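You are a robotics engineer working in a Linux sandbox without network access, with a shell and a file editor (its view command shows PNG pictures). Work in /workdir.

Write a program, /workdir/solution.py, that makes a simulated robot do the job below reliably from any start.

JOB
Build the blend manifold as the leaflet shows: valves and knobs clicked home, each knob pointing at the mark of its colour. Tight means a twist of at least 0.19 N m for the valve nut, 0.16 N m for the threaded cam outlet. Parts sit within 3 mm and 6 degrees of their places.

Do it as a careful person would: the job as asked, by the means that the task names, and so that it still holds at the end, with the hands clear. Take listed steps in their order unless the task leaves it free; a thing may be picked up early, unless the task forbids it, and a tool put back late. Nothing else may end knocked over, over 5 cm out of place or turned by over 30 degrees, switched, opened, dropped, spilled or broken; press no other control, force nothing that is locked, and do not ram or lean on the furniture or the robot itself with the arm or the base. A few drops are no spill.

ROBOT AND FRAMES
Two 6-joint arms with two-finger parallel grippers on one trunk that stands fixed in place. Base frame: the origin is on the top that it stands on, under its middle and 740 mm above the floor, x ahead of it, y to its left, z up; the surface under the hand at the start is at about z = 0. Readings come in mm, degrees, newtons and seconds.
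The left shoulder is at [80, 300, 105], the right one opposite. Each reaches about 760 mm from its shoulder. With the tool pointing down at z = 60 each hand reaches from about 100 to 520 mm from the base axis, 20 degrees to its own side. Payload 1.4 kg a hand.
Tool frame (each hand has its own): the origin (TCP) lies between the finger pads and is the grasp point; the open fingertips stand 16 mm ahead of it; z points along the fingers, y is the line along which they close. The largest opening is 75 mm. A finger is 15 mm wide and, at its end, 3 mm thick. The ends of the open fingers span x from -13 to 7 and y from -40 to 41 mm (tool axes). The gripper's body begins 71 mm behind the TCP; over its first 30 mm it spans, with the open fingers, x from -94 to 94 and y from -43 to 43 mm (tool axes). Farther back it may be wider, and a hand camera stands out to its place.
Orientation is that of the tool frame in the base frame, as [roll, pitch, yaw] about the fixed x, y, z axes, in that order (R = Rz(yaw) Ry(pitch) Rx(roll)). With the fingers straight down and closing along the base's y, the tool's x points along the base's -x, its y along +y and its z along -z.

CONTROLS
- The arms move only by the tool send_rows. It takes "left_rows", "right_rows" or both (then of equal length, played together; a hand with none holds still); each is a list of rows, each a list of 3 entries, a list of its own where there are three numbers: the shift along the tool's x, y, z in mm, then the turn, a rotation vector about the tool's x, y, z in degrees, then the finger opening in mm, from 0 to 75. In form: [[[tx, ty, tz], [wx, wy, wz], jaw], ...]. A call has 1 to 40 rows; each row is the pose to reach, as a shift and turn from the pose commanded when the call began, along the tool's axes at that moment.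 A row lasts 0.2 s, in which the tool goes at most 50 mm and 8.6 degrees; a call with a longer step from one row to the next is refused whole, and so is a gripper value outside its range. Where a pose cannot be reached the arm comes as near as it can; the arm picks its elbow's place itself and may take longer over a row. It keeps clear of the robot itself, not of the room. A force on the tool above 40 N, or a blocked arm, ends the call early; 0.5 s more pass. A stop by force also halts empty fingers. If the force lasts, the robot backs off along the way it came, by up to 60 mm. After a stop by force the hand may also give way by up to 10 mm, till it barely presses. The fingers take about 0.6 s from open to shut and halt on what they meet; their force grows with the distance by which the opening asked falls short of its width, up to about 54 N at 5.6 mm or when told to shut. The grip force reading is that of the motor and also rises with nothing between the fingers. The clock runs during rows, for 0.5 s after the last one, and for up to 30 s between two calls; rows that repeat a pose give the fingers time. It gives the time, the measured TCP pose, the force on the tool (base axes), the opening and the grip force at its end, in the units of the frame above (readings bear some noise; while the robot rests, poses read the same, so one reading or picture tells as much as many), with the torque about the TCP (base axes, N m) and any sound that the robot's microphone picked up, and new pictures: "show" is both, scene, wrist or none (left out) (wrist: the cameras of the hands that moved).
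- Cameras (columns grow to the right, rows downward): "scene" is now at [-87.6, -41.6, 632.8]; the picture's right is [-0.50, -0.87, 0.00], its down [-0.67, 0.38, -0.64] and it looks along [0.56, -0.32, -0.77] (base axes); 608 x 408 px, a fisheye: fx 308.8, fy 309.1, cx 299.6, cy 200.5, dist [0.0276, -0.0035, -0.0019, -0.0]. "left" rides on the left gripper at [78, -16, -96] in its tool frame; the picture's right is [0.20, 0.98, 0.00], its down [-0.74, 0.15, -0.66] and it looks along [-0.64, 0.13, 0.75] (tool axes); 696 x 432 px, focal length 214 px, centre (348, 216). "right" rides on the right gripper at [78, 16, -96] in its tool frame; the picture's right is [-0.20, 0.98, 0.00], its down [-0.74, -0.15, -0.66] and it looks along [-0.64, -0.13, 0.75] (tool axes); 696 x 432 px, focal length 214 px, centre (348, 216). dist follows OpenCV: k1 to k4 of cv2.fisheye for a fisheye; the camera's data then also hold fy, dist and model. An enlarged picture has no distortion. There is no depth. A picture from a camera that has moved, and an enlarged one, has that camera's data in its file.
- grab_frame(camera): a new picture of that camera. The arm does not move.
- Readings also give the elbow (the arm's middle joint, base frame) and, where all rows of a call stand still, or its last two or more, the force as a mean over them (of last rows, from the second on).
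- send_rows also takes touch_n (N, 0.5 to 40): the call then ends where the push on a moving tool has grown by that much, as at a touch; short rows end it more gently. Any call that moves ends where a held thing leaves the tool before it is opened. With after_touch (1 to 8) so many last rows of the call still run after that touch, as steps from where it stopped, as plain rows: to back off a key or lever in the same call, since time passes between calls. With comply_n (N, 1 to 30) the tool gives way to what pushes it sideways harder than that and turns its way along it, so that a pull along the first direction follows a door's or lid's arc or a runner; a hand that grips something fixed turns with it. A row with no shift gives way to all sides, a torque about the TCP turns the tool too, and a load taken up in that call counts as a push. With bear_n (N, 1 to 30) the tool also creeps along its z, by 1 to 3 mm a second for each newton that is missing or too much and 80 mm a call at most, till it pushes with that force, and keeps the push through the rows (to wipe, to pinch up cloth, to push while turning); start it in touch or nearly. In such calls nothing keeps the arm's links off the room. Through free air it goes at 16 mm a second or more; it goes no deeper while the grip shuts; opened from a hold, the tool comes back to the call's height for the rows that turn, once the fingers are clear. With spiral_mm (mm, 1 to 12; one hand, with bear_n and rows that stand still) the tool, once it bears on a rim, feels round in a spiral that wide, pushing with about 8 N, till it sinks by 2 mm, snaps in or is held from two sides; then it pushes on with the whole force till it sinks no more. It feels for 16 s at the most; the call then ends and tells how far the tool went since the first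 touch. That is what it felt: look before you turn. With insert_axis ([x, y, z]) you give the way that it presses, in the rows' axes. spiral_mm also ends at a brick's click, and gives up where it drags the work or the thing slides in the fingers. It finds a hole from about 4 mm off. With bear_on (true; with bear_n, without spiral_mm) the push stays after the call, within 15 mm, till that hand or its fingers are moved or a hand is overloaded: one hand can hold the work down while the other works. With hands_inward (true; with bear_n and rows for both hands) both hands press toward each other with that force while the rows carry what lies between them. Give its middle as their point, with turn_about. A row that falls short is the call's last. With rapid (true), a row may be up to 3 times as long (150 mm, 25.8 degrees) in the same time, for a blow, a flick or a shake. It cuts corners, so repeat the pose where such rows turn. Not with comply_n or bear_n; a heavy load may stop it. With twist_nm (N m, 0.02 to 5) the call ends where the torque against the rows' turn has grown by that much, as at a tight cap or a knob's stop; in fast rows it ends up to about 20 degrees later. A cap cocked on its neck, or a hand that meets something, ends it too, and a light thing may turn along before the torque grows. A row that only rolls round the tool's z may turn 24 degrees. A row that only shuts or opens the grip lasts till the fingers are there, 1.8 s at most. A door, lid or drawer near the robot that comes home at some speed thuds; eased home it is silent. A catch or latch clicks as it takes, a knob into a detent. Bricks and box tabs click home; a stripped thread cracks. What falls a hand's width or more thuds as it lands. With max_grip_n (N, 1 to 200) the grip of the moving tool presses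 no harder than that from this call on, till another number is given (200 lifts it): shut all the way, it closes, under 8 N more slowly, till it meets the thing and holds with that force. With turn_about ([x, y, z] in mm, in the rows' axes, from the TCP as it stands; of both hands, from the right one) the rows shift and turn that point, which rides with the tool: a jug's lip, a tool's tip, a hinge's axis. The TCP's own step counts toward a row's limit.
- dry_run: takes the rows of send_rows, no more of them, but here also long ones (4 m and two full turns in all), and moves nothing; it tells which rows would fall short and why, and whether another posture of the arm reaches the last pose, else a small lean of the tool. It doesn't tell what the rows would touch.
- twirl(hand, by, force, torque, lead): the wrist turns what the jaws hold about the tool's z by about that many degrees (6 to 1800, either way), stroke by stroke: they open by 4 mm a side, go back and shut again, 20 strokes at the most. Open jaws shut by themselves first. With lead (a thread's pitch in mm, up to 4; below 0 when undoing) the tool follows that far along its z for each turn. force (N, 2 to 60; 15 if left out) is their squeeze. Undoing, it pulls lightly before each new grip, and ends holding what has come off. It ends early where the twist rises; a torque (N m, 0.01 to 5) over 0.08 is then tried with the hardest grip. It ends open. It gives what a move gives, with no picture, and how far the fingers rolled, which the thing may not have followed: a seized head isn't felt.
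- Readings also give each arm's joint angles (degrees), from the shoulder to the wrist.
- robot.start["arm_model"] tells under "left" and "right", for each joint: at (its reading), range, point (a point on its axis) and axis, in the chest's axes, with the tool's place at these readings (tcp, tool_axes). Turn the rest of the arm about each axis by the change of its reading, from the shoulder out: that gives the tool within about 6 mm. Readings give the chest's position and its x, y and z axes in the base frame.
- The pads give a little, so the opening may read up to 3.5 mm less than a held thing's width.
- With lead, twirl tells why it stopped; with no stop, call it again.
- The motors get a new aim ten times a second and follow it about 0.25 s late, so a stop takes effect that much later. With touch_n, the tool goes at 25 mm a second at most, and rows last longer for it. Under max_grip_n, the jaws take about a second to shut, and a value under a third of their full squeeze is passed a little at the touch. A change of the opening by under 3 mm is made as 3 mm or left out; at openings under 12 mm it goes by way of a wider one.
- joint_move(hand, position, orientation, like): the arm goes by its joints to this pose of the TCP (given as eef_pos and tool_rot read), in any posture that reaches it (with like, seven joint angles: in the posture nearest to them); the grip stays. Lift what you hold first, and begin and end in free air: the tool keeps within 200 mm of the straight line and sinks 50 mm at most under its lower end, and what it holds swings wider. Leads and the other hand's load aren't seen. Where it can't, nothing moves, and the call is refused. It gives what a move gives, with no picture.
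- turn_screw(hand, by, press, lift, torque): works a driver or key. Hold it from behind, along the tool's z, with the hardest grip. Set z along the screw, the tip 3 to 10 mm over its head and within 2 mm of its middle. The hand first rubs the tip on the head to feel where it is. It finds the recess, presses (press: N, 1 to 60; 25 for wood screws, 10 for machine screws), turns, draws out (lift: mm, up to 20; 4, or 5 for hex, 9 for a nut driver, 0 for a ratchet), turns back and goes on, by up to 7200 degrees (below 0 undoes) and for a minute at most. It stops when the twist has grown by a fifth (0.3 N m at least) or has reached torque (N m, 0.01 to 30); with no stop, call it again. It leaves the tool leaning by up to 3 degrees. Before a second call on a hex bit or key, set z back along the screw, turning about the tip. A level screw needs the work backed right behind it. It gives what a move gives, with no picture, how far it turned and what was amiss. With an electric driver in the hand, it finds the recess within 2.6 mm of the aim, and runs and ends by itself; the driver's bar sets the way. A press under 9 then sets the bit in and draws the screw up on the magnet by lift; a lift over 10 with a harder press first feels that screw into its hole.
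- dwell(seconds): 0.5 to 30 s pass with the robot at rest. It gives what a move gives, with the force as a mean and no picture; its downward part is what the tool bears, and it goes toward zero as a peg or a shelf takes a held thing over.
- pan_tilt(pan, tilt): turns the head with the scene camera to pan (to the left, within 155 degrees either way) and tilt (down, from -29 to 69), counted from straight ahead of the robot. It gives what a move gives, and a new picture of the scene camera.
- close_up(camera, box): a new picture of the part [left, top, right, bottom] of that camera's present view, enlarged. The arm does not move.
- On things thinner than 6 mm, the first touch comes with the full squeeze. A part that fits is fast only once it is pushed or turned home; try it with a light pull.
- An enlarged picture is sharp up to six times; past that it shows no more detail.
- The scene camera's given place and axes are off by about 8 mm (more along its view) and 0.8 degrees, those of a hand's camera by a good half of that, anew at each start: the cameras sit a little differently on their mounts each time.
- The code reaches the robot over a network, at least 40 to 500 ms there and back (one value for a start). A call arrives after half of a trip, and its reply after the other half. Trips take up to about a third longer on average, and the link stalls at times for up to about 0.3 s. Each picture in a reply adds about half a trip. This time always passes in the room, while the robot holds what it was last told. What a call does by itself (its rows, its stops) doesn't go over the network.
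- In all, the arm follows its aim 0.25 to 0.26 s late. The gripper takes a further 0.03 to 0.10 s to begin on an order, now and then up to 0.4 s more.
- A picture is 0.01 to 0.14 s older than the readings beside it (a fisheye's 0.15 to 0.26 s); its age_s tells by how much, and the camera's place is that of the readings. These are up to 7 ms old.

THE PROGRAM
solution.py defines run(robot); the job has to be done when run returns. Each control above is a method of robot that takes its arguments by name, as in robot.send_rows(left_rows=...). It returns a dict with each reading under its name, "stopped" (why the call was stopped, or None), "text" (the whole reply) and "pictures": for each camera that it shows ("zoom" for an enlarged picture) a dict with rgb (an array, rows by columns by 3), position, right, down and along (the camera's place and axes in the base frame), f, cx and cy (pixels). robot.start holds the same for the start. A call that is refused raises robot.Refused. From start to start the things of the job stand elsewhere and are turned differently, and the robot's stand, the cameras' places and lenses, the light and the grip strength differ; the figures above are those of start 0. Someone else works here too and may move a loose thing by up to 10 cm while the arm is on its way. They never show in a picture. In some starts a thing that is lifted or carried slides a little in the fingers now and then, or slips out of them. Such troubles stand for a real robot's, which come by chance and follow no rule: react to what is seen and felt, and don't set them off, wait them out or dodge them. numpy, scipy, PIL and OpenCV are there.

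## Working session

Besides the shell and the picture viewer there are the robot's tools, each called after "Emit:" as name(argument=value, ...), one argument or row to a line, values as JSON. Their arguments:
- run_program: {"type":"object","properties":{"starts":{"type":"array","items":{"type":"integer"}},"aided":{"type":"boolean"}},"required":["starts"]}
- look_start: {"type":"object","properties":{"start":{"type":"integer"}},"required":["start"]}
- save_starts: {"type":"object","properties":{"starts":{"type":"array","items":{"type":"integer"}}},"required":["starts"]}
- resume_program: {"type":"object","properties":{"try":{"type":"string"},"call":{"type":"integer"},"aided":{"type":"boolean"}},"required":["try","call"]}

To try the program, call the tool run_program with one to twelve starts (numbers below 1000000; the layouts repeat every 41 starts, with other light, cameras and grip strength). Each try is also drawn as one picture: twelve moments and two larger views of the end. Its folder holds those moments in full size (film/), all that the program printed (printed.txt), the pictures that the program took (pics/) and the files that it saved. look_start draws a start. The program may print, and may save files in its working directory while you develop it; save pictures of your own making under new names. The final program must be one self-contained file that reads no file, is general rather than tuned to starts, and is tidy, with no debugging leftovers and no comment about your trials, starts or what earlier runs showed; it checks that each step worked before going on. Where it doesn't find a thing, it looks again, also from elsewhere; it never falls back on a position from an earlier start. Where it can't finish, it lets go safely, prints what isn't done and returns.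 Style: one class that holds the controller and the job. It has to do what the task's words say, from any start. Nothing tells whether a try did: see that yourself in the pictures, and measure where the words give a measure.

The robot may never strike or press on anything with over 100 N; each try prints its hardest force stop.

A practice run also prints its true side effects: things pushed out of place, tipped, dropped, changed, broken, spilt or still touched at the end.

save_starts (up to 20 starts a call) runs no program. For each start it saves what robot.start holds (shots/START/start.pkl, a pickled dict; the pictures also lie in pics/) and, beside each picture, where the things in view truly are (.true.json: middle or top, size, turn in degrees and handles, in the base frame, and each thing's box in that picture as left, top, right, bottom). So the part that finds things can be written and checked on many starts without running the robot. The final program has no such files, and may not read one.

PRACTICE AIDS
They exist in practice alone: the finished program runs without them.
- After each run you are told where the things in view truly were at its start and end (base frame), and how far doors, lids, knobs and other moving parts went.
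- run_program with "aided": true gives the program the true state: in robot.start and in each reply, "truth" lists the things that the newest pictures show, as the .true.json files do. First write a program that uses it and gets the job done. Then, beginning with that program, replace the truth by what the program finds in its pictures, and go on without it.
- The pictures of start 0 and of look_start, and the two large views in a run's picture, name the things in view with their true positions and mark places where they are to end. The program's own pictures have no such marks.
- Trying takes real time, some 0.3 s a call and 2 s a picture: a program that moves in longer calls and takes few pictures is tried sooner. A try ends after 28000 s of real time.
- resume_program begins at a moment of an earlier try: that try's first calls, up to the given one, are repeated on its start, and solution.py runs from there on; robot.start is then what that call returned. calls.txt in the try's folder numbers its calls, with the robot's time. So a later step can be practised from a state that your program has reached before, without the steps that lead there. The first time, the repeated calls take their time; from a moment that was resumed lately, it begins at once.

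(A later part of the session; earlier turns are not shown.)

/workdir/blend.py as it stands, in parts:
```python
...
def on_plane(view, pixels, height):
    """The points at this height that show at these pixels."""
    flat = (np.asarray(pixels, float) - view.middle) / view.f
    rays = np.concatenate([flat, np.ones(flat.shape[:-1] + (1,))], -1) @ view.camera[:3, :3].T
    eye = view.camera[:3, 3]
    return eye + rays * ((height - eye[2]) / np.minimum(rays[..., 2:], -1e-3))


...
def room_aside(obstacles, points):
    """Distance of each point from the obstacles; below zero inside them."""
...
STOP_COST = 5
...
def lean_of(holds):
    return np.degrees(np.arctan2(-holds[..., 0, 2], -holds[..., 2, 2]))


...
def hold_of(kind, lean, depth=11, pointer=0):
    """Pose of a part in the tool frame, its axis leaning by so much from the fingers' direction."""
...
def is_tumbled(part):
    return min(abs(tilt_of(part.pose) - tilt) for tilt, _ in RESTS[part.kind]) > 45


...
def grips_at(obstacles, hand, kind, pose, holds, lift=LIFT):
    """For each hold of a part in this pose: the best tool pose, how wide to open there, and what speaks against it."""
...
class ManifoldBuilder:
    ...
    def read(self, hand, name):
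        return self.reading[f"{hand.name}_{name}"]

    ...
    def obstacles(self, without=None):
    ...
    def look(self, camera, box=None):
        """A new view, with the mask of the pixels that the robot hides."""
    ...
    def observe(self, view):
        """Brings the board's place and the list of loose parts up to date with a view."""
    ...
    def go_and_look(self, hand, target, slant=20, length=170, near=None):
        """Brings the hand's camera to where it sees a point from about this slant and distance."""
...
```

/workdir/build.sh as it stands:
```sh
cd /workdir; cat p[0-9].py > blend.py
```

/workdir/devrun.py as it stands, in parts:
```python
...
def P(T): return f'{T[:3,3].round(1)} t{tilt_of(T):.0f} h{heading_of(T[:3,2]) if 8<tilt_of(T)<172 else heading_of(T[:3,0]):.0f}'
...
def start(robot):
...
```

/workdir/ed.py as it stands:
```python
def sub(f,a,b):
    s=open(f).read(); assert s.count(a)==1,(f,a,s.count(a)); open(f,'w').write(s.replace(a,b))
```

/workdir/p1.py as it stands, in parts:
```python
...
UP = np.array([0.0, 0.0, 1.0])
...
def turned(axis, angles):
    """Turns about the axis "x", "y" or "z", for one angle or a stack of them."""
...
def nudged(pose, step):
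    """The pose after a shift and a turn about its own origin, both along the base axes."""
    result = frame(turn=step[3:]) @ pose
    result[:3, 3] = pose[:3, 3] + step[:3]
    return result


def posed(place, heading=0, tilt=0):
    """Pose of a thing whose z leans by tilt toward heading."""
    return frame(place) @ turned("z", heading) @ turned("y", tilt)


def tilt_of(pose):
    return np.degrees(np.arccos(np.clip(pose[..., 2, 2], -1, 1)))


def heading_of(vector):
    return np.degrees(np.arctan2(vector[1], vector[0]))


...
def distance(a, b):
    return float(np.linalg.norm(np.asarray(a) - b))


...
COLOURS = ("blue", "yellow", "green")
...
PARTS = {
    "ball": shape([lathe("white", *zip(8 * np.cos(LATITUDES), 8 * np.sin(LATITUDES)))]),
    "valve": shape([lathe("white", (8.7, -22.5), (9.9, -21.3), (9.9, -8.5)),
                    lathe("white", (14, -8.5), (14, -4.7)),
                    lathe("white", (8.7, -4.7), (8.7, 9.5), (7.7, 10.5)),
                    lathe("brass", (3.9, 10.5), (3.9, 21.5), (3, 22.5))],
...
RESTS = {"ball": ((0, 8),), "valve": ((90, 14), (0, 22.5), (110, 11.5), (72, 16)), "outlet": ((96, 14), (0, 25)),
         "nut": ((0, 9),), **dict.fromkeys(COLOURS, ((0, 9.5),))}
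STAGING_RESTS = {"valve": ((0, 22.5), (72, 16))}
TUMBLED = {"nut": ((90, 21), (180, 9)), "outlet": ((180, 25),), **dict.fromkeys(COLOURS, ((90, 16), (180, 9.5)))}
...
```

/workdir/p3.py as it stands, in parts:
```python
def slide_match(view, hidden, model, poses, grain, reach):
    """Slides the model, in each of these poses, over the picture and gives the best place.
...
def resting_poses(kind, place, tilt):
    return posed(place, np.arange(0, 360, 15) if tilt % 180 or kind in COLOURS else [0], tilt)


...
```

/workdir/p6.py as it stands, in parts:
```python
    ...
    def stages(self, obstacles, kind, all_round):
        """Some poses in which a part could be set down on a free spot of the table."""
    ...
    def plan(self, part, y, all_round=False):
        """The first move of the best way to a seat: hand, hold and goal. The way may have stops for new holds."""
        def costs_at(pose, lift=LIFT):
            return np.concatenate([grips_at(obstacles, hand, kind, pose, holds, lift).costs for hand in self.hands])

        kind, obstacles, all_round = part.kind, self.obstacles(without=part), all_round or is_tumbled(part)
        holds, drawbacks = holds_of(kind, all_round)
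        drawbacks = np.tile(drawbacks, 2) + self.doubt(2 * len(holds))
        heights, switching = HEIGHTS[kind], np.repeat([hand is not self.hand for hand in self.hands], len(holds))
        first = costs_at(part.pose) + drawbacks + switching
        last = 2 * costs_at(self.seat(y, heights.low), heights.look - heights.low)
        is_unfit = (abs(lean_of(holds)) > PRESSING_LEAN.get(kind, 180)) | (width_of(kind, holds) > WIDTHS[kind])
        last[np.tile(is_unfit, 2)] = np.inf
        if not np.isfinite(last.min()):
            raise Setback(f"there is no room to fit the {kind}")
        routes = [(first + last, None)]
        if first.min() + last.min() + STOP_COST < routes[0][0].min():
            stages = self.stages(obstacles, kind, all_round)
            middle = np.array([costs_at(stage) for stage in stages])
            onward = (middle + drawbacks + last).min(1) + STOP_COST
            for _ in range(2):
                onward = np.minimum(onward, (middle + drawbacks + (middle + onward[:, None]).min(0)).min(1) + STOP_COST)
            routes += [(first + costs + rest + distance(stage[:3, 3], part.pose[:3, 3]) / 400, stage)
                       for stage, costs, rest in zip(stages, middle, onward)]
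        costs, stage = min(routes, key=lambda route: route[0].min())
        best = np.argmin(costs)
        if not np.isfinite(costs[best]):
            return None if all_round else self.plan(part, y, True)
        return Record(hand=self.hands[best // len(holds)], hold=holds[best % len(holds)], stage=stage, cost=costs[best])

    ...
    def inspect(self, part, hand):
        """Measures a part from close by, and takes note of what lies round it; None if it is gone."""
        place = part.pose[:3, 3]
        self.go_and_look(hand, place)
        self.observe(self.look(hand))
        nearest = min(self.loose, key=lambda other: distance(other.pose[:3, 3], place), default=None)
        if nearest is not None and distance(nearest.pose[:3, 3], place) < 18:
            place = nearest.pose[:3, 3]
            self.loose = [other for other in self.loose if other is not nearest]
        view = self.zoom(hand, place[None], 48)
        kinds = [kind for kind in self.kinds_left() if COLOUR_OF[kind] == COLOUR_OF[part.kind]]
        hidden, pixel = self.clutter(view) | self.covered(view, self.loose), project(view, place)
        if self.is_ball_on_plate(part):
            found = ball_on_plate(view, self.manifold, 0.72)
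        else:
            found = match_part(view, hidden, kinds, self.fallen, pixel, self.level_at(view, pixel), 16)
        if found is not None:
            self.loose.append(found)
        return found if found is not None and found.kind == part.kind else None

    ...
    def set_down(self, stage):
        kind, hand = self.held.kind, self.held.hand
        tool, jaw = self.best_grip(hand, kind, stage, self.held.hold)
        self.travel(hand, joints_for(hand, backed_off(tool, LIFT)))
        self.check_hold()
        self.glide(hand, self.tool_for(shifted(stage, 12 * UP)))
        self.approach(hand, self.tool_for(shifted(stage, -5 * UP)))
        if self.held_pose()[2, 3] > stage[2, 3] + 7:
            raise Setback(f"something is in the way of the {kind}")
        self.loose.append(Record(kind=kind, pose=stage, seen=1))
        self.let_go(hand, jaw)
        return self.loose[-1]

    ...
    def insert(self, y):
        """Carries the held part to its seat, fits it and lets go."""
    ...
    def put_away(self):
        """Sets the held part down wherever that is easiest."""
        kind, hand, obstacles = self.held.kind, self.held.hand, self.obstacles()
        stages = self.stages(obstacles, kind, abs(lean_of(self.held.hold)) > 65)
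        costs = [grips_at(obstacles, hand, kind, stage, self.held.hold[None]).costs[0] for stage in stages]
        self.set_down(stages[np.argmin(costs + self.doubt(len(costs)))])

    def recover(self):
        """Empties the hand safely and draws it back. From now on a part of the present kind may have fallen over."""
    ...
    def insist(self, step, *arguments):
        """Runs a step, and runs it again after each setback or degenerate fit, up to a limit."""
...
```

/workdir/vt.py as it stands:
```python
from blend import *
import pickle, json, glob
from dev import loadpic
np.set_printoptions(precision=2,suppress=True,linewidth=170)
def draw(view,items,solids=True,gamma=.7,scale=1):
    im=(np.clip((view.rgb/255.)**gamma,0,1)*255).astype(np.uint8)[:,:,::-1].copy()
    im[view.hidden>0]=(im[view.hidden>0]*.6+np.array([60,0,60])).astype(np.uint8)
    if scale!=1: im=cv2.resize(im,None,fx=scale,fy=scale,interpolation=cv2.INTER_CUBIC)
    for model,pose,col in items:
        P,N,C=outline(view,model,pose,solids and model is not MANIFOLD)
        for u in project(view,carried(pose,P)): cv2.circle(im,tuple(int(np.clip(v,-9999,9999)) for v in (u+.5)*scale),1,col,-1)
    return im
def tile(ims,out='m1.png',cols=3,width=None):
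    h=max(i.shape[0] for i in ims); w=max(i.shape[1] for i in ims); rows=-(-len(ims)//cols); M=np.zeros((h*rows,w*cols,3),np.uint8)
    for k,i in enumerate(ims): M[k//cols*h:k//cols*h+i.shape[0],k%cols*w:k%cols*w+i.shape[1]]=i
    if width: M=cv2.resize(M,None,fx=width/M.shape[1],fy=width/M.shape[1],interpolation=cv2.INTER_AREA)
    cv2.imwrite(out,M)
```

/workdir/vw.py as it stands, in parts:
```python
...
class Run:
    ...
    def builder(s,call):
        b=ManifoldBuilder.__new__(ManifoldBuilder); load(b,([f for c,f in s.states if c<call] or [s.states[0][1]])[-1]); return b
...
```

```bash
cd /workdir && sed -n 100,187p p1.py; cat p4.py
```

```text
def lathe(colour, *profile, centre=(0, 0), count=32):
    """A convex solid of revolution from (radius, z) pairs."""
    return piece(colour, np.vstack([circle(radius, z, centre, count) for radius, z in profile]))


def prism(colour, corners, zs):
    return piece(colour, [(x, y, z) for x, y in corners for z in zs])


def block(colour, xs, ys, zs):
    return prism(colour, [(x, y) for x in xs for y in ys], zs)


def shape(solids, prints=()):
    """Solids, and prints: flat pieces that lie on their tops or undersides."""
    return Record(solids=list(solids), prints=list(prints), points=np.vstack([solid.points for solid in solids]))


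def skin(solids, spacing):
    """Points spread over the edges of these solids."""
    points = []
    for solid in solids:
        for triangle in solid.points[ConvexHull(solid.points).simplices]:
            for start, end in zip(triangle, np.roll(triangle, 1, 0)):
                points.append(np.linspace(start, end, int(distance(start, end) / spacing) + 2))
    points = np.vstack(points)
    return points[np.unique(np.round(points / spacing), axis=0, return_index=True)[1]]


def knob_shape(colour):
    return shape([lathe(colour, (16, -9.5), (16, 7.8), (14.5, 9.5)),
                  prism(colour, [(24.7, 0), (11.6, 7.4), (11.6, -7.4)], (-9.5, 9.5))],
                 [block("any", (2, 21), (-1.3, 1.3), (9.8,)), lathe("any", (4.2, -9.5))])


COLOURS = ("blue", "yellow", "green")
LATITUDES = np.radians(np.arange(-84, 85, 12))
PARTS = {
    "ball": shape([lathe("white", *zip(8 * np.cos(LATITUDES), 8 * np.sin(LATITUDES)))]),
    "valve": shape([lathe("white", (8.7, -22.5), (9.9, -21.3), (9.9, -8.5)),
                    lathe("white", (14, -8.5), (14, -4.7)),
                    lathe("white", (8.7, -4.7), (8.7, 9.5), (7.7, 10.5)),
                    lathe("brass", (3.9, 10.5), (3.9, 21.5), (3, 22.5))],
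                   [lathe("brass", (3.9, 21.5))]),
    "nut": shape([lathe("black", (21.1, -9), (21.1, 8), (20.3, 9))],
                 [lathe("any", (9.6, 9)), lathe("any", (15.5, -9))]),
    "outlet": shape([lathe("black", (8.3, -25), (9.8, -23.6), (9.8, -12.6)),
                     lathe("black", (15.2, -12.6), (15.2, -2)),
                     lathe("black", (11.8, -2), (11.8, 6.3)),
                     lathe("black", (9.5, 6.3), (9.5, 16.2)),
                     lathe("black", (11.8, 16.2), (11.8, 22.8), (10.5, 25))],
                    [lathe("any", (7, 25)), lathe("any", (7, -25))]),
    **{colour: knob_shape(colour) for colour in COLOURS},
}

# How a part rests on a level top (the tilt of its axis, the height of its middle): as found, as set down, after a fall.
RESTS = {"ball": ((0, 8),), "valve": ((90, 14), (0, 22.5), (110, 11.5), (72, 16)), "outlet": ((96, 14), (0, 25)),
         "nut": ((0, 9),), **dict.fromkeys(COLOURS, ((0, 9.5),))}
STAGING_RESTS = {"valve": ((0, 22.5), (72, 16))}
TUMBLED = {"nut": ((90, 21), (180, 9)), "outlet": ((180, 25),), **dict.fromkeys(COLOURS, ((90, 16), (180, 9.5)))}
COLOUR_OF = {kind: model.solids[0].colour for kind, model in PARTS.items()}

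# The manifold's frame lies on the table; x points away from the marks, y toward the blue bore.
PLATE_TOP, BLOCK_TOP, BOSS_TOP = 10.0, 46.0, 61.5
BORES = (112.5, 37.5, -37.5)
OUTLET_HOLE = -110.2
BLOCK_SPAN = ((-45.1, 45.1), (-142.9, 152.3))
BLOCK_FACE = [block("grey", *BLOCK_SPAN, (BLOCK_TOP,))]
BOSSES = [lathe("grey", (15.5, BLOCK_TOP), (15.5, BOSS_TOP), centre=(0, y)) for y in BORES]
BARBS = [block("black", (45, 78), (y - 7, y + 7), (18, 34)) for y in BORES]
MARKS = [prism(colour, [(-24.5, y), (-42.9, y + 15.4), (-42.9, y - 15.4)], (BLOCK_TOP,))
         for colour, y in zip(COLOURS, BORES)]
BORE_MOUTHS = [lathe("hole", (10.37, BOSS_TOP - 1.7), centre=(0, y)) for y in BORES]
MOUTHS = BORE_MOUTHS + [lathe("hole", (10.26, BLOCK_TOP), centre=(0, OUTLET_HOLE))]
MANIFOLD = shape([block("white", (-56, 56), (-168, 178), (0, PLATE_TOP)),
                  block("grey", *BLOCK_SPAN, (PLATE_TOP, BLOCK_TOP)), *BOSSES, *BARBS], BLOCK_FACE + MARKS + MOUTHS)
# Where each part goes, in the leaflet's order: its kind and its place along the manifold.
STEPS = ([(kind, y) for kind in ("ball", "valve", "nut") for y in BORES]
         + list(zip(COLOURS, BORES)) + [("outlet", OUTLET_HOLE)])
# Heights of a part's middle on the manifold: clear of all, just over the rim, set on its seat, and home.
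HEIGHTS = {kind: Record(look=clear + 25, clear=clear, near=near, set_on=set_on, home=home,
                        low=set_on if kind == "ball" else home)
           for kind, (clear, near, set_on, home) in {
               "ball": (78, 78, 69.5, 34), "valve": (91, 91, 81.5, 70), "nut": (108, 81, 66, 60),
               "outlet": (78, 78, 64, 59), **dict.fromkeys(COLOURS, (109, 108, 90, 90))}.items()}
CLICKING, THREADED = ("valve", *COLOURS), ("nut", "outlet")
PITCH, THREAD, OVERRUN = 2.0, 1080, 500
PLACE_TOLERANCE, TURN_TOLERANCE = 3, 6


# ---------------------------------------------------------------- room to move

CELL, CORNER, GRID = 2.0, np.array([-400.0, -1150.0]), (800, 1050)


def cells_of(points):
    """Row and column of the plan of the table under each point."""
    return np.clip((points[..., :2] - CORNER) / CELL + 0.5, 0, np.array(GRID) - 1).astype(int)


def plan_points():
    rows, columns = np.indices(GRID, np.float32)
    return np.dstack([rows * CELL + CORNER[0], columns * CELL + CORNER[1], np.zeros(GRID)]).astype(np.float32)


def table_outline(views):
    """The table's top as a flat piece: the hull of the largest stretch of wood in these views."""
    points, wood = plan_points(), np.zeros(GRID, np.uint8)
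    for view in views:
        wood |= cv2.remap(view.maps["wood"], project(view, points).astype(np.float32), None, cv2.INTER_LINEAR) > 0.7
    _, labels, stats, _ = cv2.connectedComponentsWithStats(cv2.erode(wood, np.ones((5, 5))))
    corners = cv2.convexHull(points[labels == np.argmax(stats[1:, 4]) + 1, :2].copy())[:, 0]
    return prism("wood", cv2.approxPolyDP(corners, 3, True)[:, 0], (0,))


def obstacle_map(things, walls):
    """The faces of the walls and, for some heights, how far every cell lies from the things that reach that high."""
    heights = np.zeros(GRID, np.float32)
    for top, points in sorted(((float(points[:, 2].max()), points) for points in things), key=lambda entry: entry[0]):
        fill_hull(heights, (points[:, 1::-1] - CORNER[::-1]) / CELL, top)
    levels = np.array([9.5, 11, 17.3, 20, 29, 38, 47, 62, 70, 85, 101, 160, 215, 270, 500, 900])
    tops = [heights[(heights > low) & (heights <= high)].max(initial=0) for low, high in zip(np.r_[0, levels], levels)]
    return Record(walls=[np.float32(np.unique(ConvexHull(points).equations.round(4), axis=0)) for points in walls],
                  layers=[(top, CELL * (cv2.distanceTransform(np.uint8(heights <= low), cv2.DIST_L2, 5) - 1).clip(0))
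                          for low, top in zip(np.r_[0, levels], tops) if top > 0])


def room_aside(obstacles, points):
    """Distance of each point from the obstacles; below zero inside them."""
    cells, flat = cells_of(points).reshape(-1, 2), points.reshape(-1, 3).astype(np.float32)
    index, heights = cells[:, 0] * GRID[1] + cells[:, 1], flat[:, 2].copy()
    room = np.min([(faces[:, :3] @ flat.T + faces[:, 3:]).max(0) for faces in obstacles.walls], axis=0) - 1.5
    for top, distances in obstacles.layers:
        aside, over = distances.take(index), heights - top
        room = np.minimum(room, np.where(aside > 0, np.hypot(aside, over.clip(0)), over))
    return room.reshape(points.shape[:-1])


def room_at(obstacles, points):
    """Distance of each point from the obstacles and the table."""
    return np.minimum(room_aside(obstacles, points), points[..., 2])


def room_for(obstacles, hand, joints, jaw, load=None):
    """How much room the hand, its load and the forearm have to spare at each set of joint angles."""
    frames, (points, margins) = link_frames(hand, joints), hand_points(hand.side, round(jaw))
    room = (room_at(obstacles, carried(frames[-1], points)) - margins).min(-1)
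    for link, points in FOREARM_POINTS.items():
        room = np.minimum(room, room_at(obstacles, carried(frames[link], points)).min(-1) - 12)
    if load is not None:
        room = np.minimum(room, room_at(obstacles, carried(frames[-1] @ load.hold, PART_POINTS[load.kind])).min(-1))
    return room


# ---------------------------------------------------------------- ways to hold a part

WIDTHS = {"ball": 16, "valve": 17.4, "nut": 42, "outlet": 23.6, **dict.fromkeys(COLOURS, 32)}
# How far down a part's axis the fingertips may reach, and the corners (x, z) of their pads in the tool frame.
LOWEST_PINCH = {"valve": -1.9, "outlet": 2.5, "nut": -5, **dict.fromkeys(COLOURS, -5)}
PAD = np.array([(6.5, 16), (-5.5, 16), (-18, 0), (6.5, 0)])
FLANGES = {"valve": Record(height=-6.6, width=28), "outlet": Record(height=-7.3, width=33.5)}
LEANS = {"ball": [0], "valve": range(-60, 111, 10), "outlet": range(-70, 111, 10)}
# The wrist gives way under a push and cocks the part, the more so the more the hand leans.
PRESSING_LEAN = {"valve": 25, **dict.fromkeys(COLOURS, 35)}
LIFT = 35
STOP_COST = 5
DRAG = 45
ATTEMPTS = 8


def lean_of(holds):
    return np.degrees(np.arctan2(-holds[..., 0, 2], -holds[..., 2, 2]))


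def is_from_top(lean):
    """Whether the fingers can stay above a part's flange at this lean."""
    return (lean > -77) & (lean < 120)


def hold_of(kind, lean, depth=11, pointer=0):
    """Pose of a part in the tool frame, its axis leaning by so much from the fingers' direction."""
    reaches = (PAD[:4 if kind == "valve" else 2] - (0, 11)) @ (np.sin(np.radians(lean)), np.cos(np.radians(lean)))
    pinch = FLANGES[kind].height if kind in FLANGES else 0
    if kind != "ball" and is_from_top(lean):
        pinch = LOWEST_PINCH[kind] + reaches.max()
    hold = frame((0, 0, depth)) @ turned("y", lean) @ turned("x", 180) @ frame((0, 0, -pinch), (0, 0, pointer))
    across = carried(hold, PARTS[kind].points)[:, 1]
    return shifted(hold, (0, -(across.min() + across.max()) / 2, 0))


def width_of(kind, holds):
    """How wide a part is between the fingers."""
    if kind in FLANGES:
        return np.where(is_from_top(lean_of(holds)), WIDTHS[kind], FLANGES[kind].width)
    return np.ptp(carried(holds, PARTS[kind].points)[..., 1], axis=-1).round()


def is_tumbled(part):
    return min(abs(tilt_of(part.pose) - tilt) for tilt, _ in RESTS[part.kind]) > 45


@lru_cache(maxsize=None)
def holds_of(kind, all_round):
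    """The holds worth trying, and what speaks against each; all_round adds those that only serve to move a part."""
    leans = LEANS.get(kind, range(-60, 61, 10))
    depths = (11, 13, 16) if kind == "ball" else (11, 13)
    pointers = (-30, -15, 0, 15, 30, 150, 180, 210) if kind in COLOURS else (0,)
    choices = [(lean, depth, pointer) for lean in leans for depth in depths for pointer in pointers]
    if all_round and kind != "ball":
        steps = range(130, 276, 12) if kind in FLANGES else range(75, 286, 15)
        choices += [(wrapped(lean), 12, pointer) for lean in steps for pointer in pointers]
    if all_round and kind in COLOURS:
        choices += [(lean, 12, side * pointer)
                    for lean in range(-55, 56, 10) for side in (-1, 1) for pointer in (45, 80, 100, 135)]
    costs = [0.2 * (depth - 11) ** 2 + abs(np.sin(np.radians(pointer))) + (abs(pointer) > 90)
             + min(abs(lean), 60) / 30 * (kind not in FLANGES) for lean, depth, pointer in choices]
    return np.array([hold_of(kind, *choice) for choice in choices]), np.array(costs)


def spins_of(kind):
    """The turns that leave a part looking the same."""
    spins = turned("z", [0] if kind in COLOURS else np.arange(0, 360, 15))
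    if kind == "ball":
        spins = (spins[:, None] @ turned("y", np.arange(-48, 49, 12))).reshape(-1, 4, 4)
    return spins


def backed_off(tools, length):
    """The tool raised as steeply as it can be without a finger passing through what lies between the two."""
    closing = tools[..., :3, 1]
    way = UP - closing * closing[..., 2:]
    return shifted(tools, length * way / (np.linalg.norm(way, axis=-1, keepdims=True) + 1e-9))


def grips_at(obstacles, hand, kind, pose, holds, lift=LIFT):
    """For each hold of a part in this pose: the best tool pose, how wide to open there, and what speaks against it."""
    tools = pose @ spins_of(kind) @ inverse(holds)[:, None]
    joints, tilts = joints_for(hand, tools), 180 - tilt_of(tools)
    reach = np.minimum(joint_room(joints), joint_room(joints_for(hand, backed_off(tools, lift))))
    slopes = np.degrees(np.arcsin(abs(tools[..., 2, 1]).clip(0, 1)))
    from_shoulder = np.linalg.norm(carried(tools, np.array([-40, 0, -40])) - hand.base[:3, 3], axis=-1)
    costs = (14 - reach).clip(0) / 5 + (tilts / 35) ** 2 + slopes / 8 + (160 - from_shoulder).clip(0) / 8
    for posture in hand.mishaps:
        costs += 4 * (abs(joints - posture).max(-1) < 12)
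    costs[(reach < 3) | (slopes > 35) | (tilts > 80)] = np.inf
    widths, jaws = width_of(kind, holds), np.zeros(costs.shape)
    for width in set(widths):
        for gap, allowance in ((0, -1), (4.5, -1), (9, 1.5)):
            keep = np.isfinite(costs) & (widths == width)[:, None]
            room = room_for(obstacles, hand, joints[keep], width + 2 * gap)
            costs[keep] += np.where(room > allowance, (3 - room).clip(0) / 3, np.inf if allowance < 0 else 1.5)
            jaws[keep] = np.where(room > allowance, width + 2 * gap, jaws[keep])
    best = np.arange(len(holds)), np.argmin(costs, axis=1)
    return Record(tools=tools[best], jaws=jaws[best], costs=costs[best])


def lined_up(kind, pose, goal):
    """The pose at the goal that a part in this pose reaches with the least turn."""
    if kind in COLOURS:
        return goal
    axis = np.zeros(3) if kind == "ball" else np.cross(pose[:3, 2], goal[:3, 2])
    sine = np.linalg.norm(axis)
    turn = axis / (sine + 1e-12) * np.degrees(np.arctan2(sine, pose[:3, 2] @ goal[:3, 2]))
    return nudged(pose, np.r_[goal[:3, 3] - pose[:3, 3], turn])
```

```bash
cd /workdir && cat show.py | head -20; python show.py 057_start27 3 0683_177 0685_179 0690_180 0692_181 0702_184 0650_172
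```

```text
import sys,glob,cv2
from vt import tile
d=sorted(glob.glob(f'runs/{sys.argv[1]}*'))[0]; cols=int(sys.argv[2]); F=[]
for p in sys.argv[3:]: F+=sorted(glob.glob(f'{d}/fits/{p}*'),key=lambda f:[int(x) for x in f.split('/')[-1].split('_')[:2]]) or sorted(glob.glob(f'{d}/pics/{p}*.png'))
print([f.split('/')[-1] for f in F])
tile([(lambda i:cv2.resize(i,(int(i.shape[1]*432/i.shape[0]),432)))(cv2.imread(f)) for f in F],cols=cols,width=min(2000,cols*600))
['0683_177_yellow.jpg', '0685_179_yellow.jpg', '0690_180_yellow.jpg', '0692_181_yellow.jpg', '0702_184_yellow.jpg', '0650_172_yellow.jpg']
```

View /workdir/m1.png

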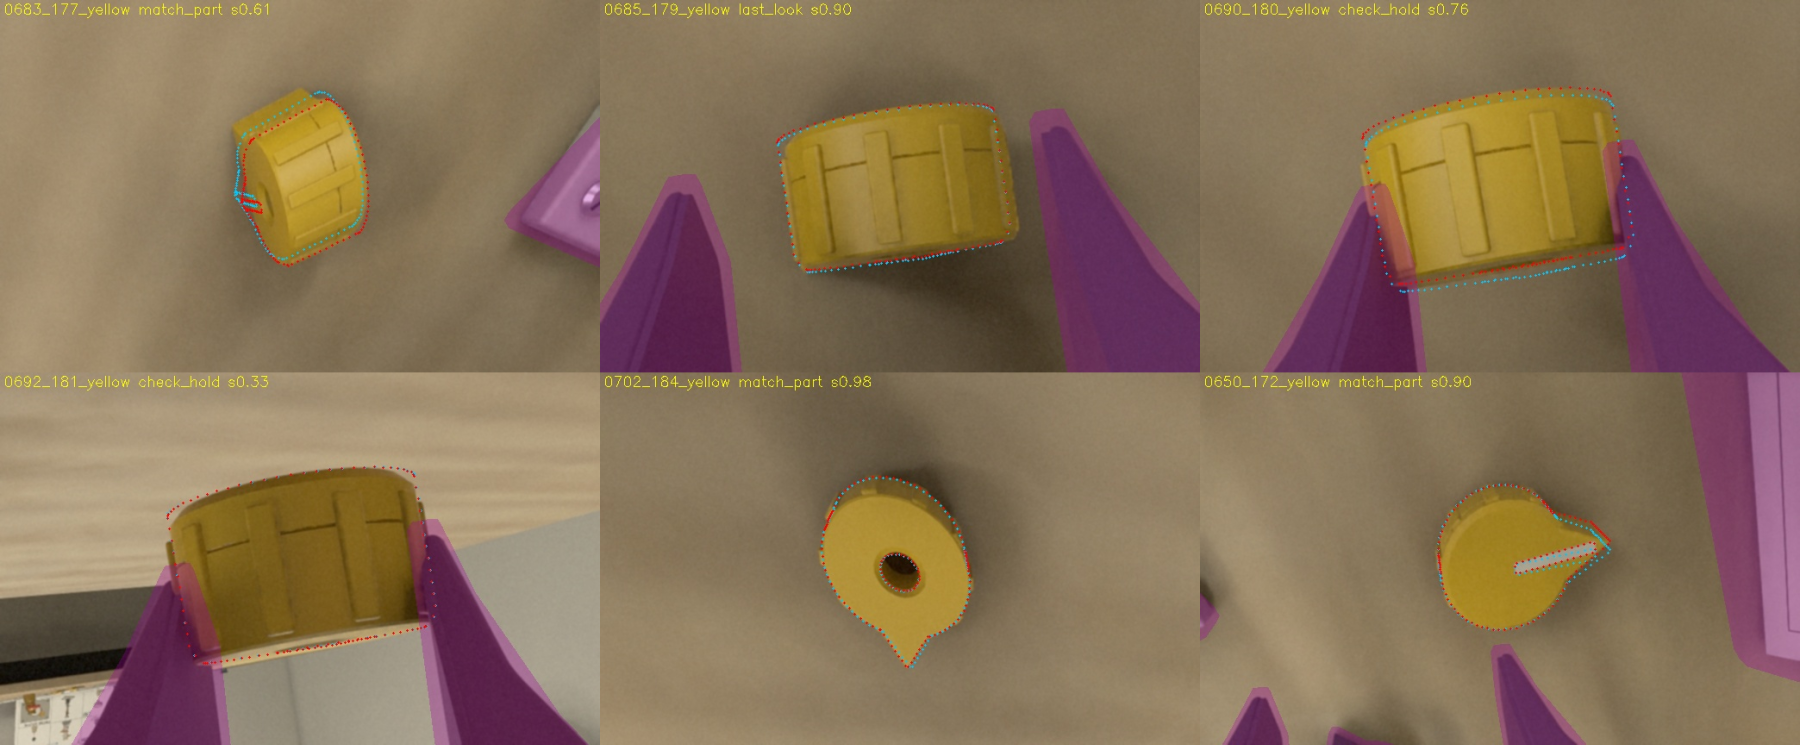

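```bash
cd /workdir && grep -n "TUMBLED\|resting_poses\|is_tumbled\|RESTS" p?.py | cut -c1-170; cat vw.py; sed -n 1,100p p1.py | grep -n "def posed" -A8; ls runs/057_start27/*.pkl
```

```text
p1.py:156:RESTS = {"ball": ((0, 8),), "valve": ((90, 14), (0, 22.5), (110, 11.5), (72, 16)), "outlet": ((96, 14), (0, 25)),
p1.py:158:STAGING_RESTS = {"valve": ((0, 22.5), (72, 16))}
p1.py:159:TUMBLED = {"nut": ((90, 21), (180, 9)), "outlet": ((180, 25),), **dict.fromkeys(COLOURS, ((90, 16), (180, 9.5)))}
p3.py:87:def resting_poses(kind, place, tilt):
p3.py:107:        for rest in RESTS[kind] + (TUMBLED.get(kind, ()) if kind in fallen else ()):
p3.py:108:            poses = resting_poses(kind, on_plane(view, pixel, level + rest[1]), rest[0])
p3.py:110:            matches[-1].kind, matches[-1].is_usual = kind, rest in RESTS[kind]
p4.py:110:def is_tumbled(part):
p4.py:111:    return min(abs(tilt_of(part.pose) - tilt) for tilt, _ in RESTS[part.kind]) > 45
p6.py:23:        rests = RESTS[kind] + TUMBLED.get(kind, ())[:1] if all_round else STAGING_RESTS.get(kind, RESTS[kind])
p6.py:25:                for pose in resting_poses(kind, spot + height * UP, tilt)[::3]]
p6.py:32:        kind, obstacles, all_round = part.kind, self.obstacles(without=part), all_round or is_tumbled(part)
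p6.py:348:        obstacles, (holds, drawbacks) = self.obstacles(without=part), holds_of(part.kind, is_tumbled(part))
"""rebuild the views of an earlier run offline"""
import json,re,glob,pickle
from devrun import *
class Run:
    def __init__(s,name):
        s.d=sorted(glob.glob(f'/workdir/runs/{name}*'))[0]; C=[l.split() for l in open(s.d+'/calls.txt') if l[0].isdigit()]
        key=lambda f:int(f.split('/')[-1].split('_')[0]); c0=int(open(s.d+'/log.txt').readline().split()[0]); C=[c for c in C if int(c[0])>c0 or c0<3]
        s.pics=dict(zip([int(c[0]) for c in C if c[3]=='close_up'],sorted(glob.glob(s.d+'/pics/*_zoom.png'),key=key)))
        s.pics.update(zip([int(c[0]) for c in C if c[3]=='grab_frame'],[f for f in sorted(glob.glob(s.d+'/pics/*_[lr]*t.png'),key=key) if key(f)>0]))
        s.log=open(s.d+'/log.txt').read().split('\n'); s.states=sorted((int(f.split('_')[-1][:-4]),f) for f in glob.glob(s.d+'/state_*.pkl'))
        s.moves=[(int(m[1]),m[2],float(m[3])) for l in s.log if (m:=re.match(r' *(\d+) +\. ([lr]) .* w ([\d.]+)',l))]
    def builder(s,call):
        b=ManifoldBuilder.__new__(ManifoldBuilder); load(b,([f for c,f in s.states if c<call] or [s.states[0][1]])[-1]); return b
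    def view(s,call,b=None):
        b=b or s.builder(call); f=s.pics[call]; pic=json.load(open(f[:-3]+'json')); pic['rgb']=cv2.imread(f)[:,:,::-1].copy()
        _,h,w=[m for m in s.moves if m[0]<call][-1]; hand=b.hands[h=='r']; cam=b.head if pic['position'][2]>600 else hand
        for o in b.hands: b.reading[o.name+'_joint angles']=np.insert(PARKED,2,0)
        if cam is hand:
            q=joints_for(Record(side=hand.side,base=hand.root),given_camera(pic)@inverse(hand.mount)); b.reading[hand.name+'_joint angles']=np.insert(q,2,0); b.reading[hand.name+'_width']=w
        b.call=lambda *a,**k:{'pictures':{cam.name:pic}}
        v=b.look(cam); del b.call
        return b,hand,v
    def fits(s,who,kind=None):
        for l in s.log:
            m=re.match(r' *(\d+) +fit \d+_\d+_(\w+) (\w+) s([\d.]+) n \d+ \[(.*?)\] t(\d+) h(-?\d+)',l)
            if m and m[3]==who and (kind is None or m[2] in kind):
                yield Record(call=int(m[1]),kind=m[2],support=float(m[4]),place=np.array(m[5].split(),float),tilt=int(m[6]),heading=int(m[7]))
67:def posed(place, heading=0, tilt=0):
68-    """Pose of a thing whose z leans by tilt toward heading."""
69-    return frame(place) @ turned("z", heading) @ turned("y", tilt)
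70-
71-
72-def tilt_of(pose):
73-    return np.degrees(np.arccos(np.clip(pose[..., 2, 2], -1, 1)))
74-
75-
runs/057_start27/state_0_93.pkl
runs/057_start27/state_10_647.pkl
runs/057_start27/state_1_119.pkl
runs/057_start27/state_2_141.pkl
runs/057_start27/state_3_162.pkl
runs/057_start27/state_4_204.pkl
runs/057_start27/state_5_259.pkl
runs/057_start27/state_6_316.pkl
runs/057_start27/state_7_410.pkl
runs/057_start27/state_8_507.pkl
runs/057_start27/state_9_599.pkl
```

```bash
cd /workdir && cat > t69.py <<'E'
from vw import *
R=Run('057_start27'); b=R.builder(660); b.loose=[p for p in b.loose if p.kind!='yellow']; ob=b.obstacles(); hand=b.hands[1]
import sys
for kind,rests in (('yellow',{'up':(0,9.5,0),'down':(180,9.5,0),'r52':(90,16,52),'r105':(90,16,105),'r155':(90,16,155)}),('nut',{'up':(0,9,0),'down':(180,9,0),'r52':(90,21,0)})):
    leans=np.arange(-175,181,5); ptr=np.arange(-165,181,15) if kind!='nut' else [0]
    ch=[(l,12,p) for l in leans for p in ptr]; holds=np.array([hold_of(kind,*c) for c in ch]); C={}
    for n,(t,z,s) in rests.items():
        C[n]=np.array([grips_at(ob,hand,kind,posed((230,-540,z),h,t)@turned('z',s),holds).costs for h in range(0,360,15)])
    for a,c in [('down','r52')]+[(r,'up') for r in rests if r[0]=='r']+[(r,'r52') for r in rests if r[:2]=='r1']:
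        tot=C[a].min(0)+C[c].min(0); o=np.argsort(tot)[:14]
        print(kind,a,c,np.isfinite(tot).sum(),'headings ok',np.isfinite(C[a]+C[c].min(0)).any(1).mean().round(2),' '.join(f'({ch[i][0]},{ch[i][2]}){tot[i]:.0f}/{np.isfinite(C[a][:,i]).sum()}' for i in o if np.isfinite(tot[i])))
E
time python t69.py
```

```text
yellow down r52 0 headings ok 0.0 
yellow r52 up 0 headings ok 0.0 
yellow r105 up 1 headings ok 0.38 (50,-75)7/9
yellow r155 up 0 headings ok 0.0 
yellow r105 r52 22 headings ok 0.88 (90,-105)12/10 (-90,75)12/10 (-95,75)12/9 (85,-105)12/9 (-85,75)12/10 (95,-105)12/11 (-100,75)13/10 (80,-105)13/9 (-80,75)13/10 (100,-105)13/10 (-105,75)13/9 (75,-105)13/9 (-75,75)13/11 (105,-105)13/10
yellow r155 r52 0 headings ok 0.0 
nut down r52 2 headings ok 1.0 (-130,0)6/24 (145,0)10/24
nut r52 up 2 headings ok 0.46 (50,0)3/8 (-35,0)10/5
real	0m7.170s
user	0m12.231s
sys	0m0.414s
```

```bash
cd /workdir && python - <<'E'
from ed import sub
sub('p1.py','''# How a part rests on a level top (the tilt of its axis, the height of its middle): as found, as set down, after a fall.
''','''# How a part rests on a level top (the tilt of its axis, the height of its middle, and perhaps a spin about its axis):
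# as found, as set down, after a fall, and as let go so that it topples back toward upright.
''')
sub('p1.py','''TUMBLED = {"nut": ((90, 21), (180, 9)), "outlet": ((180, 25),), **dict.fromkeys(COLOURS, ((90, 16), (180, 9.5)))}
''','''TUMBLED = {"nut": ((180, 9), (90, 21)), "outlet": ((180, 25),),
           **dict.fromkeys(COLOURS, ((180, 9.5), *((90, 16, spin) for spin in (52, 105, 155))))}
TIPPED = {"nut": ((180, 9), (100, 22), (42, 21)),
          **dict.fromkeys(COLOURS, ((180, 9.5), (105, 18, 180), *((42, 18, spin) for spin in (-130, -55, 55, 130))))}
''')
sub('p3.py','''def resting_poses(kind, place, tilt):
    return posed(place, np.arange(0, 360, 15) if tilt % 180 or kind in COLOURS else [0], tilt)
''','''def resting_poses(kind, place, tilt, spin=0):
    return posed(place, np.arange(0, 360, 15) if tilt % 180 or kind in COLOURS else [0], tilt) @ turned("z", spin)


def landed(kind, pose):
    """How a part comes to rest on the table when it is let go in this pose."""
    tilt, height, *_ = min(RESTS[kind] + TUMBLED.get(kind, ()), key=lambda rest: abs(rest[0] - tilt_of(pose)))
    axis = turned("z", heading_of(pose[:3, 2]))[:3, 1]
    return nudged(pose, np.r_[(height - pose[2, 3]) * UP, (tilt - tilt_of(pose)) * axis])
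''')
sub('p3.py','''            poses = resting_poses(kind, on_plane(view, pixel, level + rest[1]), rest[0])
            matches.append(slide_match(view, hidden, PARTS[kind], poses, 1.25, reach))
            matches[-1].kind, matches[-1].is_usual = kind, rest in RESTS[kind]
''','''            poses = resting_poses(kind, on_plane(view, pixel, level + rest[1]), rest[0], *rest[2:])
            match = slide_match(view, hidden, PARTS[kind], poses, 1.25, reach)
            match.kind, match.is_usual = kind, rest in RESTS[kind]
            matches.append(match)
            if rest[0] == 90 and not match.is_usual:  # on its rim, a part has the same outline either way round
                matches.append(Record(**{**vars(match), "pose": match.pose @ turned("x", 180)}))
''')
sub('p6.py','''        rests = RESTS[kind] + TUMBLED.get(kind, ())[:1] if all_round else STAGING_RESTS.get(kind, RESTS[kind])
        return [pose for spot in spots for tilt, height in rests
                for pose in resting_poses(kind, spot + height * UP, tilt)[::3]]
''','''        rests = RESTS[kind] + TIPPED.get(kind, ()) if all_round else STAGING_RESTS.get(kind, RESTS[kind])
        return [pose for spot in spots for tilt, height, *spin in rests
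                for pose in resting_poses(kind, spot + height * UP, tilt, *spin)[::3]]
''')
sub('p6.py','''            middle = np.array([costs_at(stage) for stage in stages])
            onward = (middle + drawbacks + last).min(1) + STOP_COST
            for _ in range(2):
                onward = np.minimum(onward, (middle + drawbacks + (middle + onward[:, None]).min(0)).min(1) + STOP_COST)
            routes += [(first + costs + rest + distance(stage[:3, 3], part.pose[:3, 3]) / 400, stage)
                       for stage, costs, rest in zip(stages, middle, onward)]
''','''            placing = np.array([costs_at(stage) for stage in stages])
            picking = np.array([costs_at(landed(kind, stage)) for stage in stages]) if all_round else placing
            picking = picking + drawbacks + STOP_COST
            onward = (picking + last).min(1)
            for _ in range(2):
                onward = np.minimum(onward, (picking + (placing + onward[:, None]).min(0)).min(1))
            routes += [(first + costs + rest + distance(stage[:3, 3], part.pose[:3, 3]) / 400, stage)
                       for stage, costs, rest in zip(stages, placing, onward)]
''')
sub('p6.py','''        self.loose.append(Record(kind=kind, pose=stage, seen=1))
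''','''        self.loose.append(Record(kind=kind, pose=landed(kind, stage), seen=1))
''')
sub('p6.py','''        stages = self.stages(obstacles, kind, abs(lean_of(self.held.hold)) > 65)
        costs = [grips_at(obstacles, hand, kind, stage, self.held.hold[None]).costs[0] for stage in stages]
''','''        stages = self.stages(obstacles, kind, True)
        costs = [grips_at(obstacles, hand, kind, stage, self.held.hold[None]).costs[0] + tilt_of(stage) / 15
                 for stage in stages]
''')
sub('p6.py','''        self.go_and_look(hand, place)
        self.observe(self.look(hand))
        nearest''','''        self.go_and_look(hand, place, 45 if is_tumbled(part) else 20)
        self.observe(self.look(hand))
        nearest''')
E
sh build.sh; cat > t70.py <<'E'
from vw import *
import sys
R=Run('057_start27'); rng=np.random.default_rng(int(sys.argv[1]))
for kind,call,y in (('yellow',660,37.5),('nut',420,37.5)):
  for tilt,z,*spin in [(180,9.5),(90,16,52),(90,16,-52),(90,16,110),(90,16,-160)] if kind!='nut' else [(180,9),(90,21),(90,21)]:
    b=R.builder(call); b.loose=[p for p in b.loose if p.kind!=kind]; b.setbacks=1
    while True:
        place=np.r_[rng.uniform(130,480),rng.uniform(-700,-150),z]
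        if room_aside(b.obstacles(),place)>40: break
    part=Record(kind=kind,pose=posed(place,rng.uniform(0,360),tilt)@turned('z',spin[0] if spin else 0),seen=1); out=[]; t0=time.time()
    head=f'{kind} {P(part.pose)} {spin}'
    for i in range(5):
        b.loose.append(part); m=b.plan(part,y); b.loose.pop()
        if m is None: out.append('NONE'); break
        out.append(f'{m.hand.name[0]} lean{lean_of(m.hold):.0f} c{m.cost:.0f}'+(f' t{tilt_of(m.stage):.0f}' if m.stage is not None else ' seat'))
        if m.stage is None: break
        part=Record(kind=kind,pose=landed(kind,m.stage),seen=1)
    print(head,' | '.join(out),f'{time.time()-t0:.0f}s',flush=True)
E
export OPENBLAS_NUM_THREADS=1; (python t70.py 1 > a.txt &  python t70.py 2 > b.txt; wait); cat a.txt b.txt
```

```text
yellow [ 180.5 -178.2    9.5] t180 h-68 [] r lean150 c26 t105 | r lean75 c16 t42 | r lean10 c1 seat 35s
yellow [ 318.4 -518.6   16. ] t90 h-76 [52] r lean75 c18 t42 | r lean10 c1 seat 18s
yellow [ 236.1 -450.6   16. ] t90 h48 [-52] r lean75 c18 t42 | r lean10 c1 seat 18s
yellow [ 271.1 -588.1   16. ] t90 h94 [110] r lean-45 c16 t42 | r lean10 c1 seat 17s
yellow [ 319.4 -547.7   16. ] t90 h58 [-160] r lean75 c13 t42 | r lean10 c1 seat 17s
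nut [ 170.6 -357.1    9. ] t180 h100 [] r lean150 c20 t100 | l lean50 c9 seat 6s
nut [ 143.9 -409.3   21. ] t90 h165 [] r lean-75 c13 t42 | r lean20 c2 seat 6s
nut [ 151.8 -347.3   21. ] t90 h-53 [] r lean50 c10 seat 0s
yellow [ 221.6 -535.8    9.5] t180 h113 [] r lean-135 c34 t105 | r lean60 c15 t42 | r lean10 c1 seat 36s
yellow [ 162.2 -369.9   16. ] t90 h-98 [52] r lean55 c13 t42 | r lean10 c1 seat 19s
yellow [ 195.8 -669.7   16. ] t90 h99 [-52] r lean-45 c13 t42 | r lean10 c1 seat 19s
yellow [ 182.5 -462.1   16. ] t90 h-119 [110] r lean55 c16 t42 | r lean10 c1 seat 17s
yellow [ 468.6 -324.3   16. ] t90 h141 [-160] r lean-75 c16 t42 | r lean10 c1 seat 17s
nut [ 195.5 -509.7    9. ] t180 h4 [] r lean150 c20 t100 | l lean50 c9 seat 6s
nut [ 241.4 -191.7   21. ] t90 h170 [] l lean50 c11 seat 6s
nut [ 372.8 -641.    21. ] t90 h38 [] r lean60 c12 seat 6s
```

```bash
cd /workdir && python - <<'E'
from ed import sub
sub('p4.py','''                    for lean in range(-55, 56, 10) for side in (-1, 1) for pointer in (45, 80, 100, 135)]''','''                    for lean in range(-95, 96, 10) for side in (-1, 1) for pointer in (50, 80, 100, 130)]''')
E
sh build.sh; grep -n "WIDTHS\[kind\])" p6.py | cut -c1-150; cat > solution.py <<'E'
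import os; os.environ["OPENBLAS_NUM_THREADS"]="1"
import sys; sys.path.insert(0,'/workdir')
from devrun import *
def run(robot):
    b=start(robot); blend.print=log; exec(open('/workdir/var.txt').read(),globals(),locals())
E
cat > var.txt <<'E'
b.kind='yellow'; b.hand.jaw=50; b.recover(); b.loose=[p for p in b.loose if p.kind!='yellow']
b.insist(b.attempt,10)
E
echo "057_start27 658" > resume.txt
```

```text
38:        is_unfit = (abs(lean_of(holds)) > PRESSING_LEAN.get(kind, 180)) | (width_of(kind, holds) > WIDTHS[kind])
```

Emit:
resume_program(
  try="057_start27",
  call=658,
)

```text
start 27: the program ran to its end; ended at 1341 s after 68 calls; force stops 0; side effects: none; picture: runs/058_start27/film.png
truly, at the start (base frame, mm): check ball middle [430.0, 66.0, 8.0], turned -82.0 degrees; check ball middle [488.0, 0.0, 8.0], turned 19.0 degrees; check ball middle [480.0, 88.0, 8.0], turned -68.0 degrees; metering valve middle [278.0, 177.0, 14.0], turned 23.0 degrees; valve nut middle [210.0, -216.0, 9.0], turned 115.0 degrees; blue knob middle [463.0, -585.0, 10.0], turned 84.0 degrees; metering valve middle [417.0, 115.0, 14.0], turned -115.0 degrees; valve nut middle [309.0, -595.0, 9.0], turned 55.0 degrees; yellow knob middle [491.0, -442.0, 10.0], turned 80.0 degrees; metering valve middle [314.0, -37.0, 12.0], turned -46.0 degrees; valve nut middle [165.0, -326.0, 9.0], turned 48.0 degrees; green knob middle [418.0, -494.0, 10.0], turned -177.0 degrees; threaded cam outlet middle [422.0, -83.0, 14.0], turned 10.0 degrees; leaflet middle [654.0, -297.0, 133.0], turned -93.0 degrees; manifold parts board middle [250.0, 53.0, 9.0], turned -87.0 degrees
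truly, at the end (base frame, mm): check ball middle [349.0, -143.0, 34.0], turned -157.0 degrees; check ball middle [349.0, -293.0, 34.0], turned -37.0 degrees; check ball middle [349.0, -217.0, 34.0], turned 20.0 degrees; metering valve middle [350.0, -217.0, 70.0], turned 116.0 degrees; valve nut middle [350.0, -142.0, 60.0], turned -165.0 degrees; blue knob middle [346.0, -142.0, 90.0], turned -90.0 degrees; metering valve middle [350.0, -142.0, 70.0], turned 125.0 degrees; valve nut middle [350.0, -217.0, 60.0], turned -105.0 degrees; yellow knob middle [345.0, -217.0, 90.0], turned -90.0 degrees; metering valve middle [350.0, -292.0, 70.0], turned 117.0 degrees; valve nut middle [350.0, -292.0, 60.0], turned -8.0 degrees; green knob middle [418.0, -494.0, 10.0], turned -177.0 degrees; threaded cam outlet middle [422.0, -83.0, 14.0], turned 10.0 degrees; manifold parts board middle [250.0, 53.0, 9.0], turned -87.0 degrees; leaflet middle [654.0, -297.0, 133.0], turned -93.0 degrees
```

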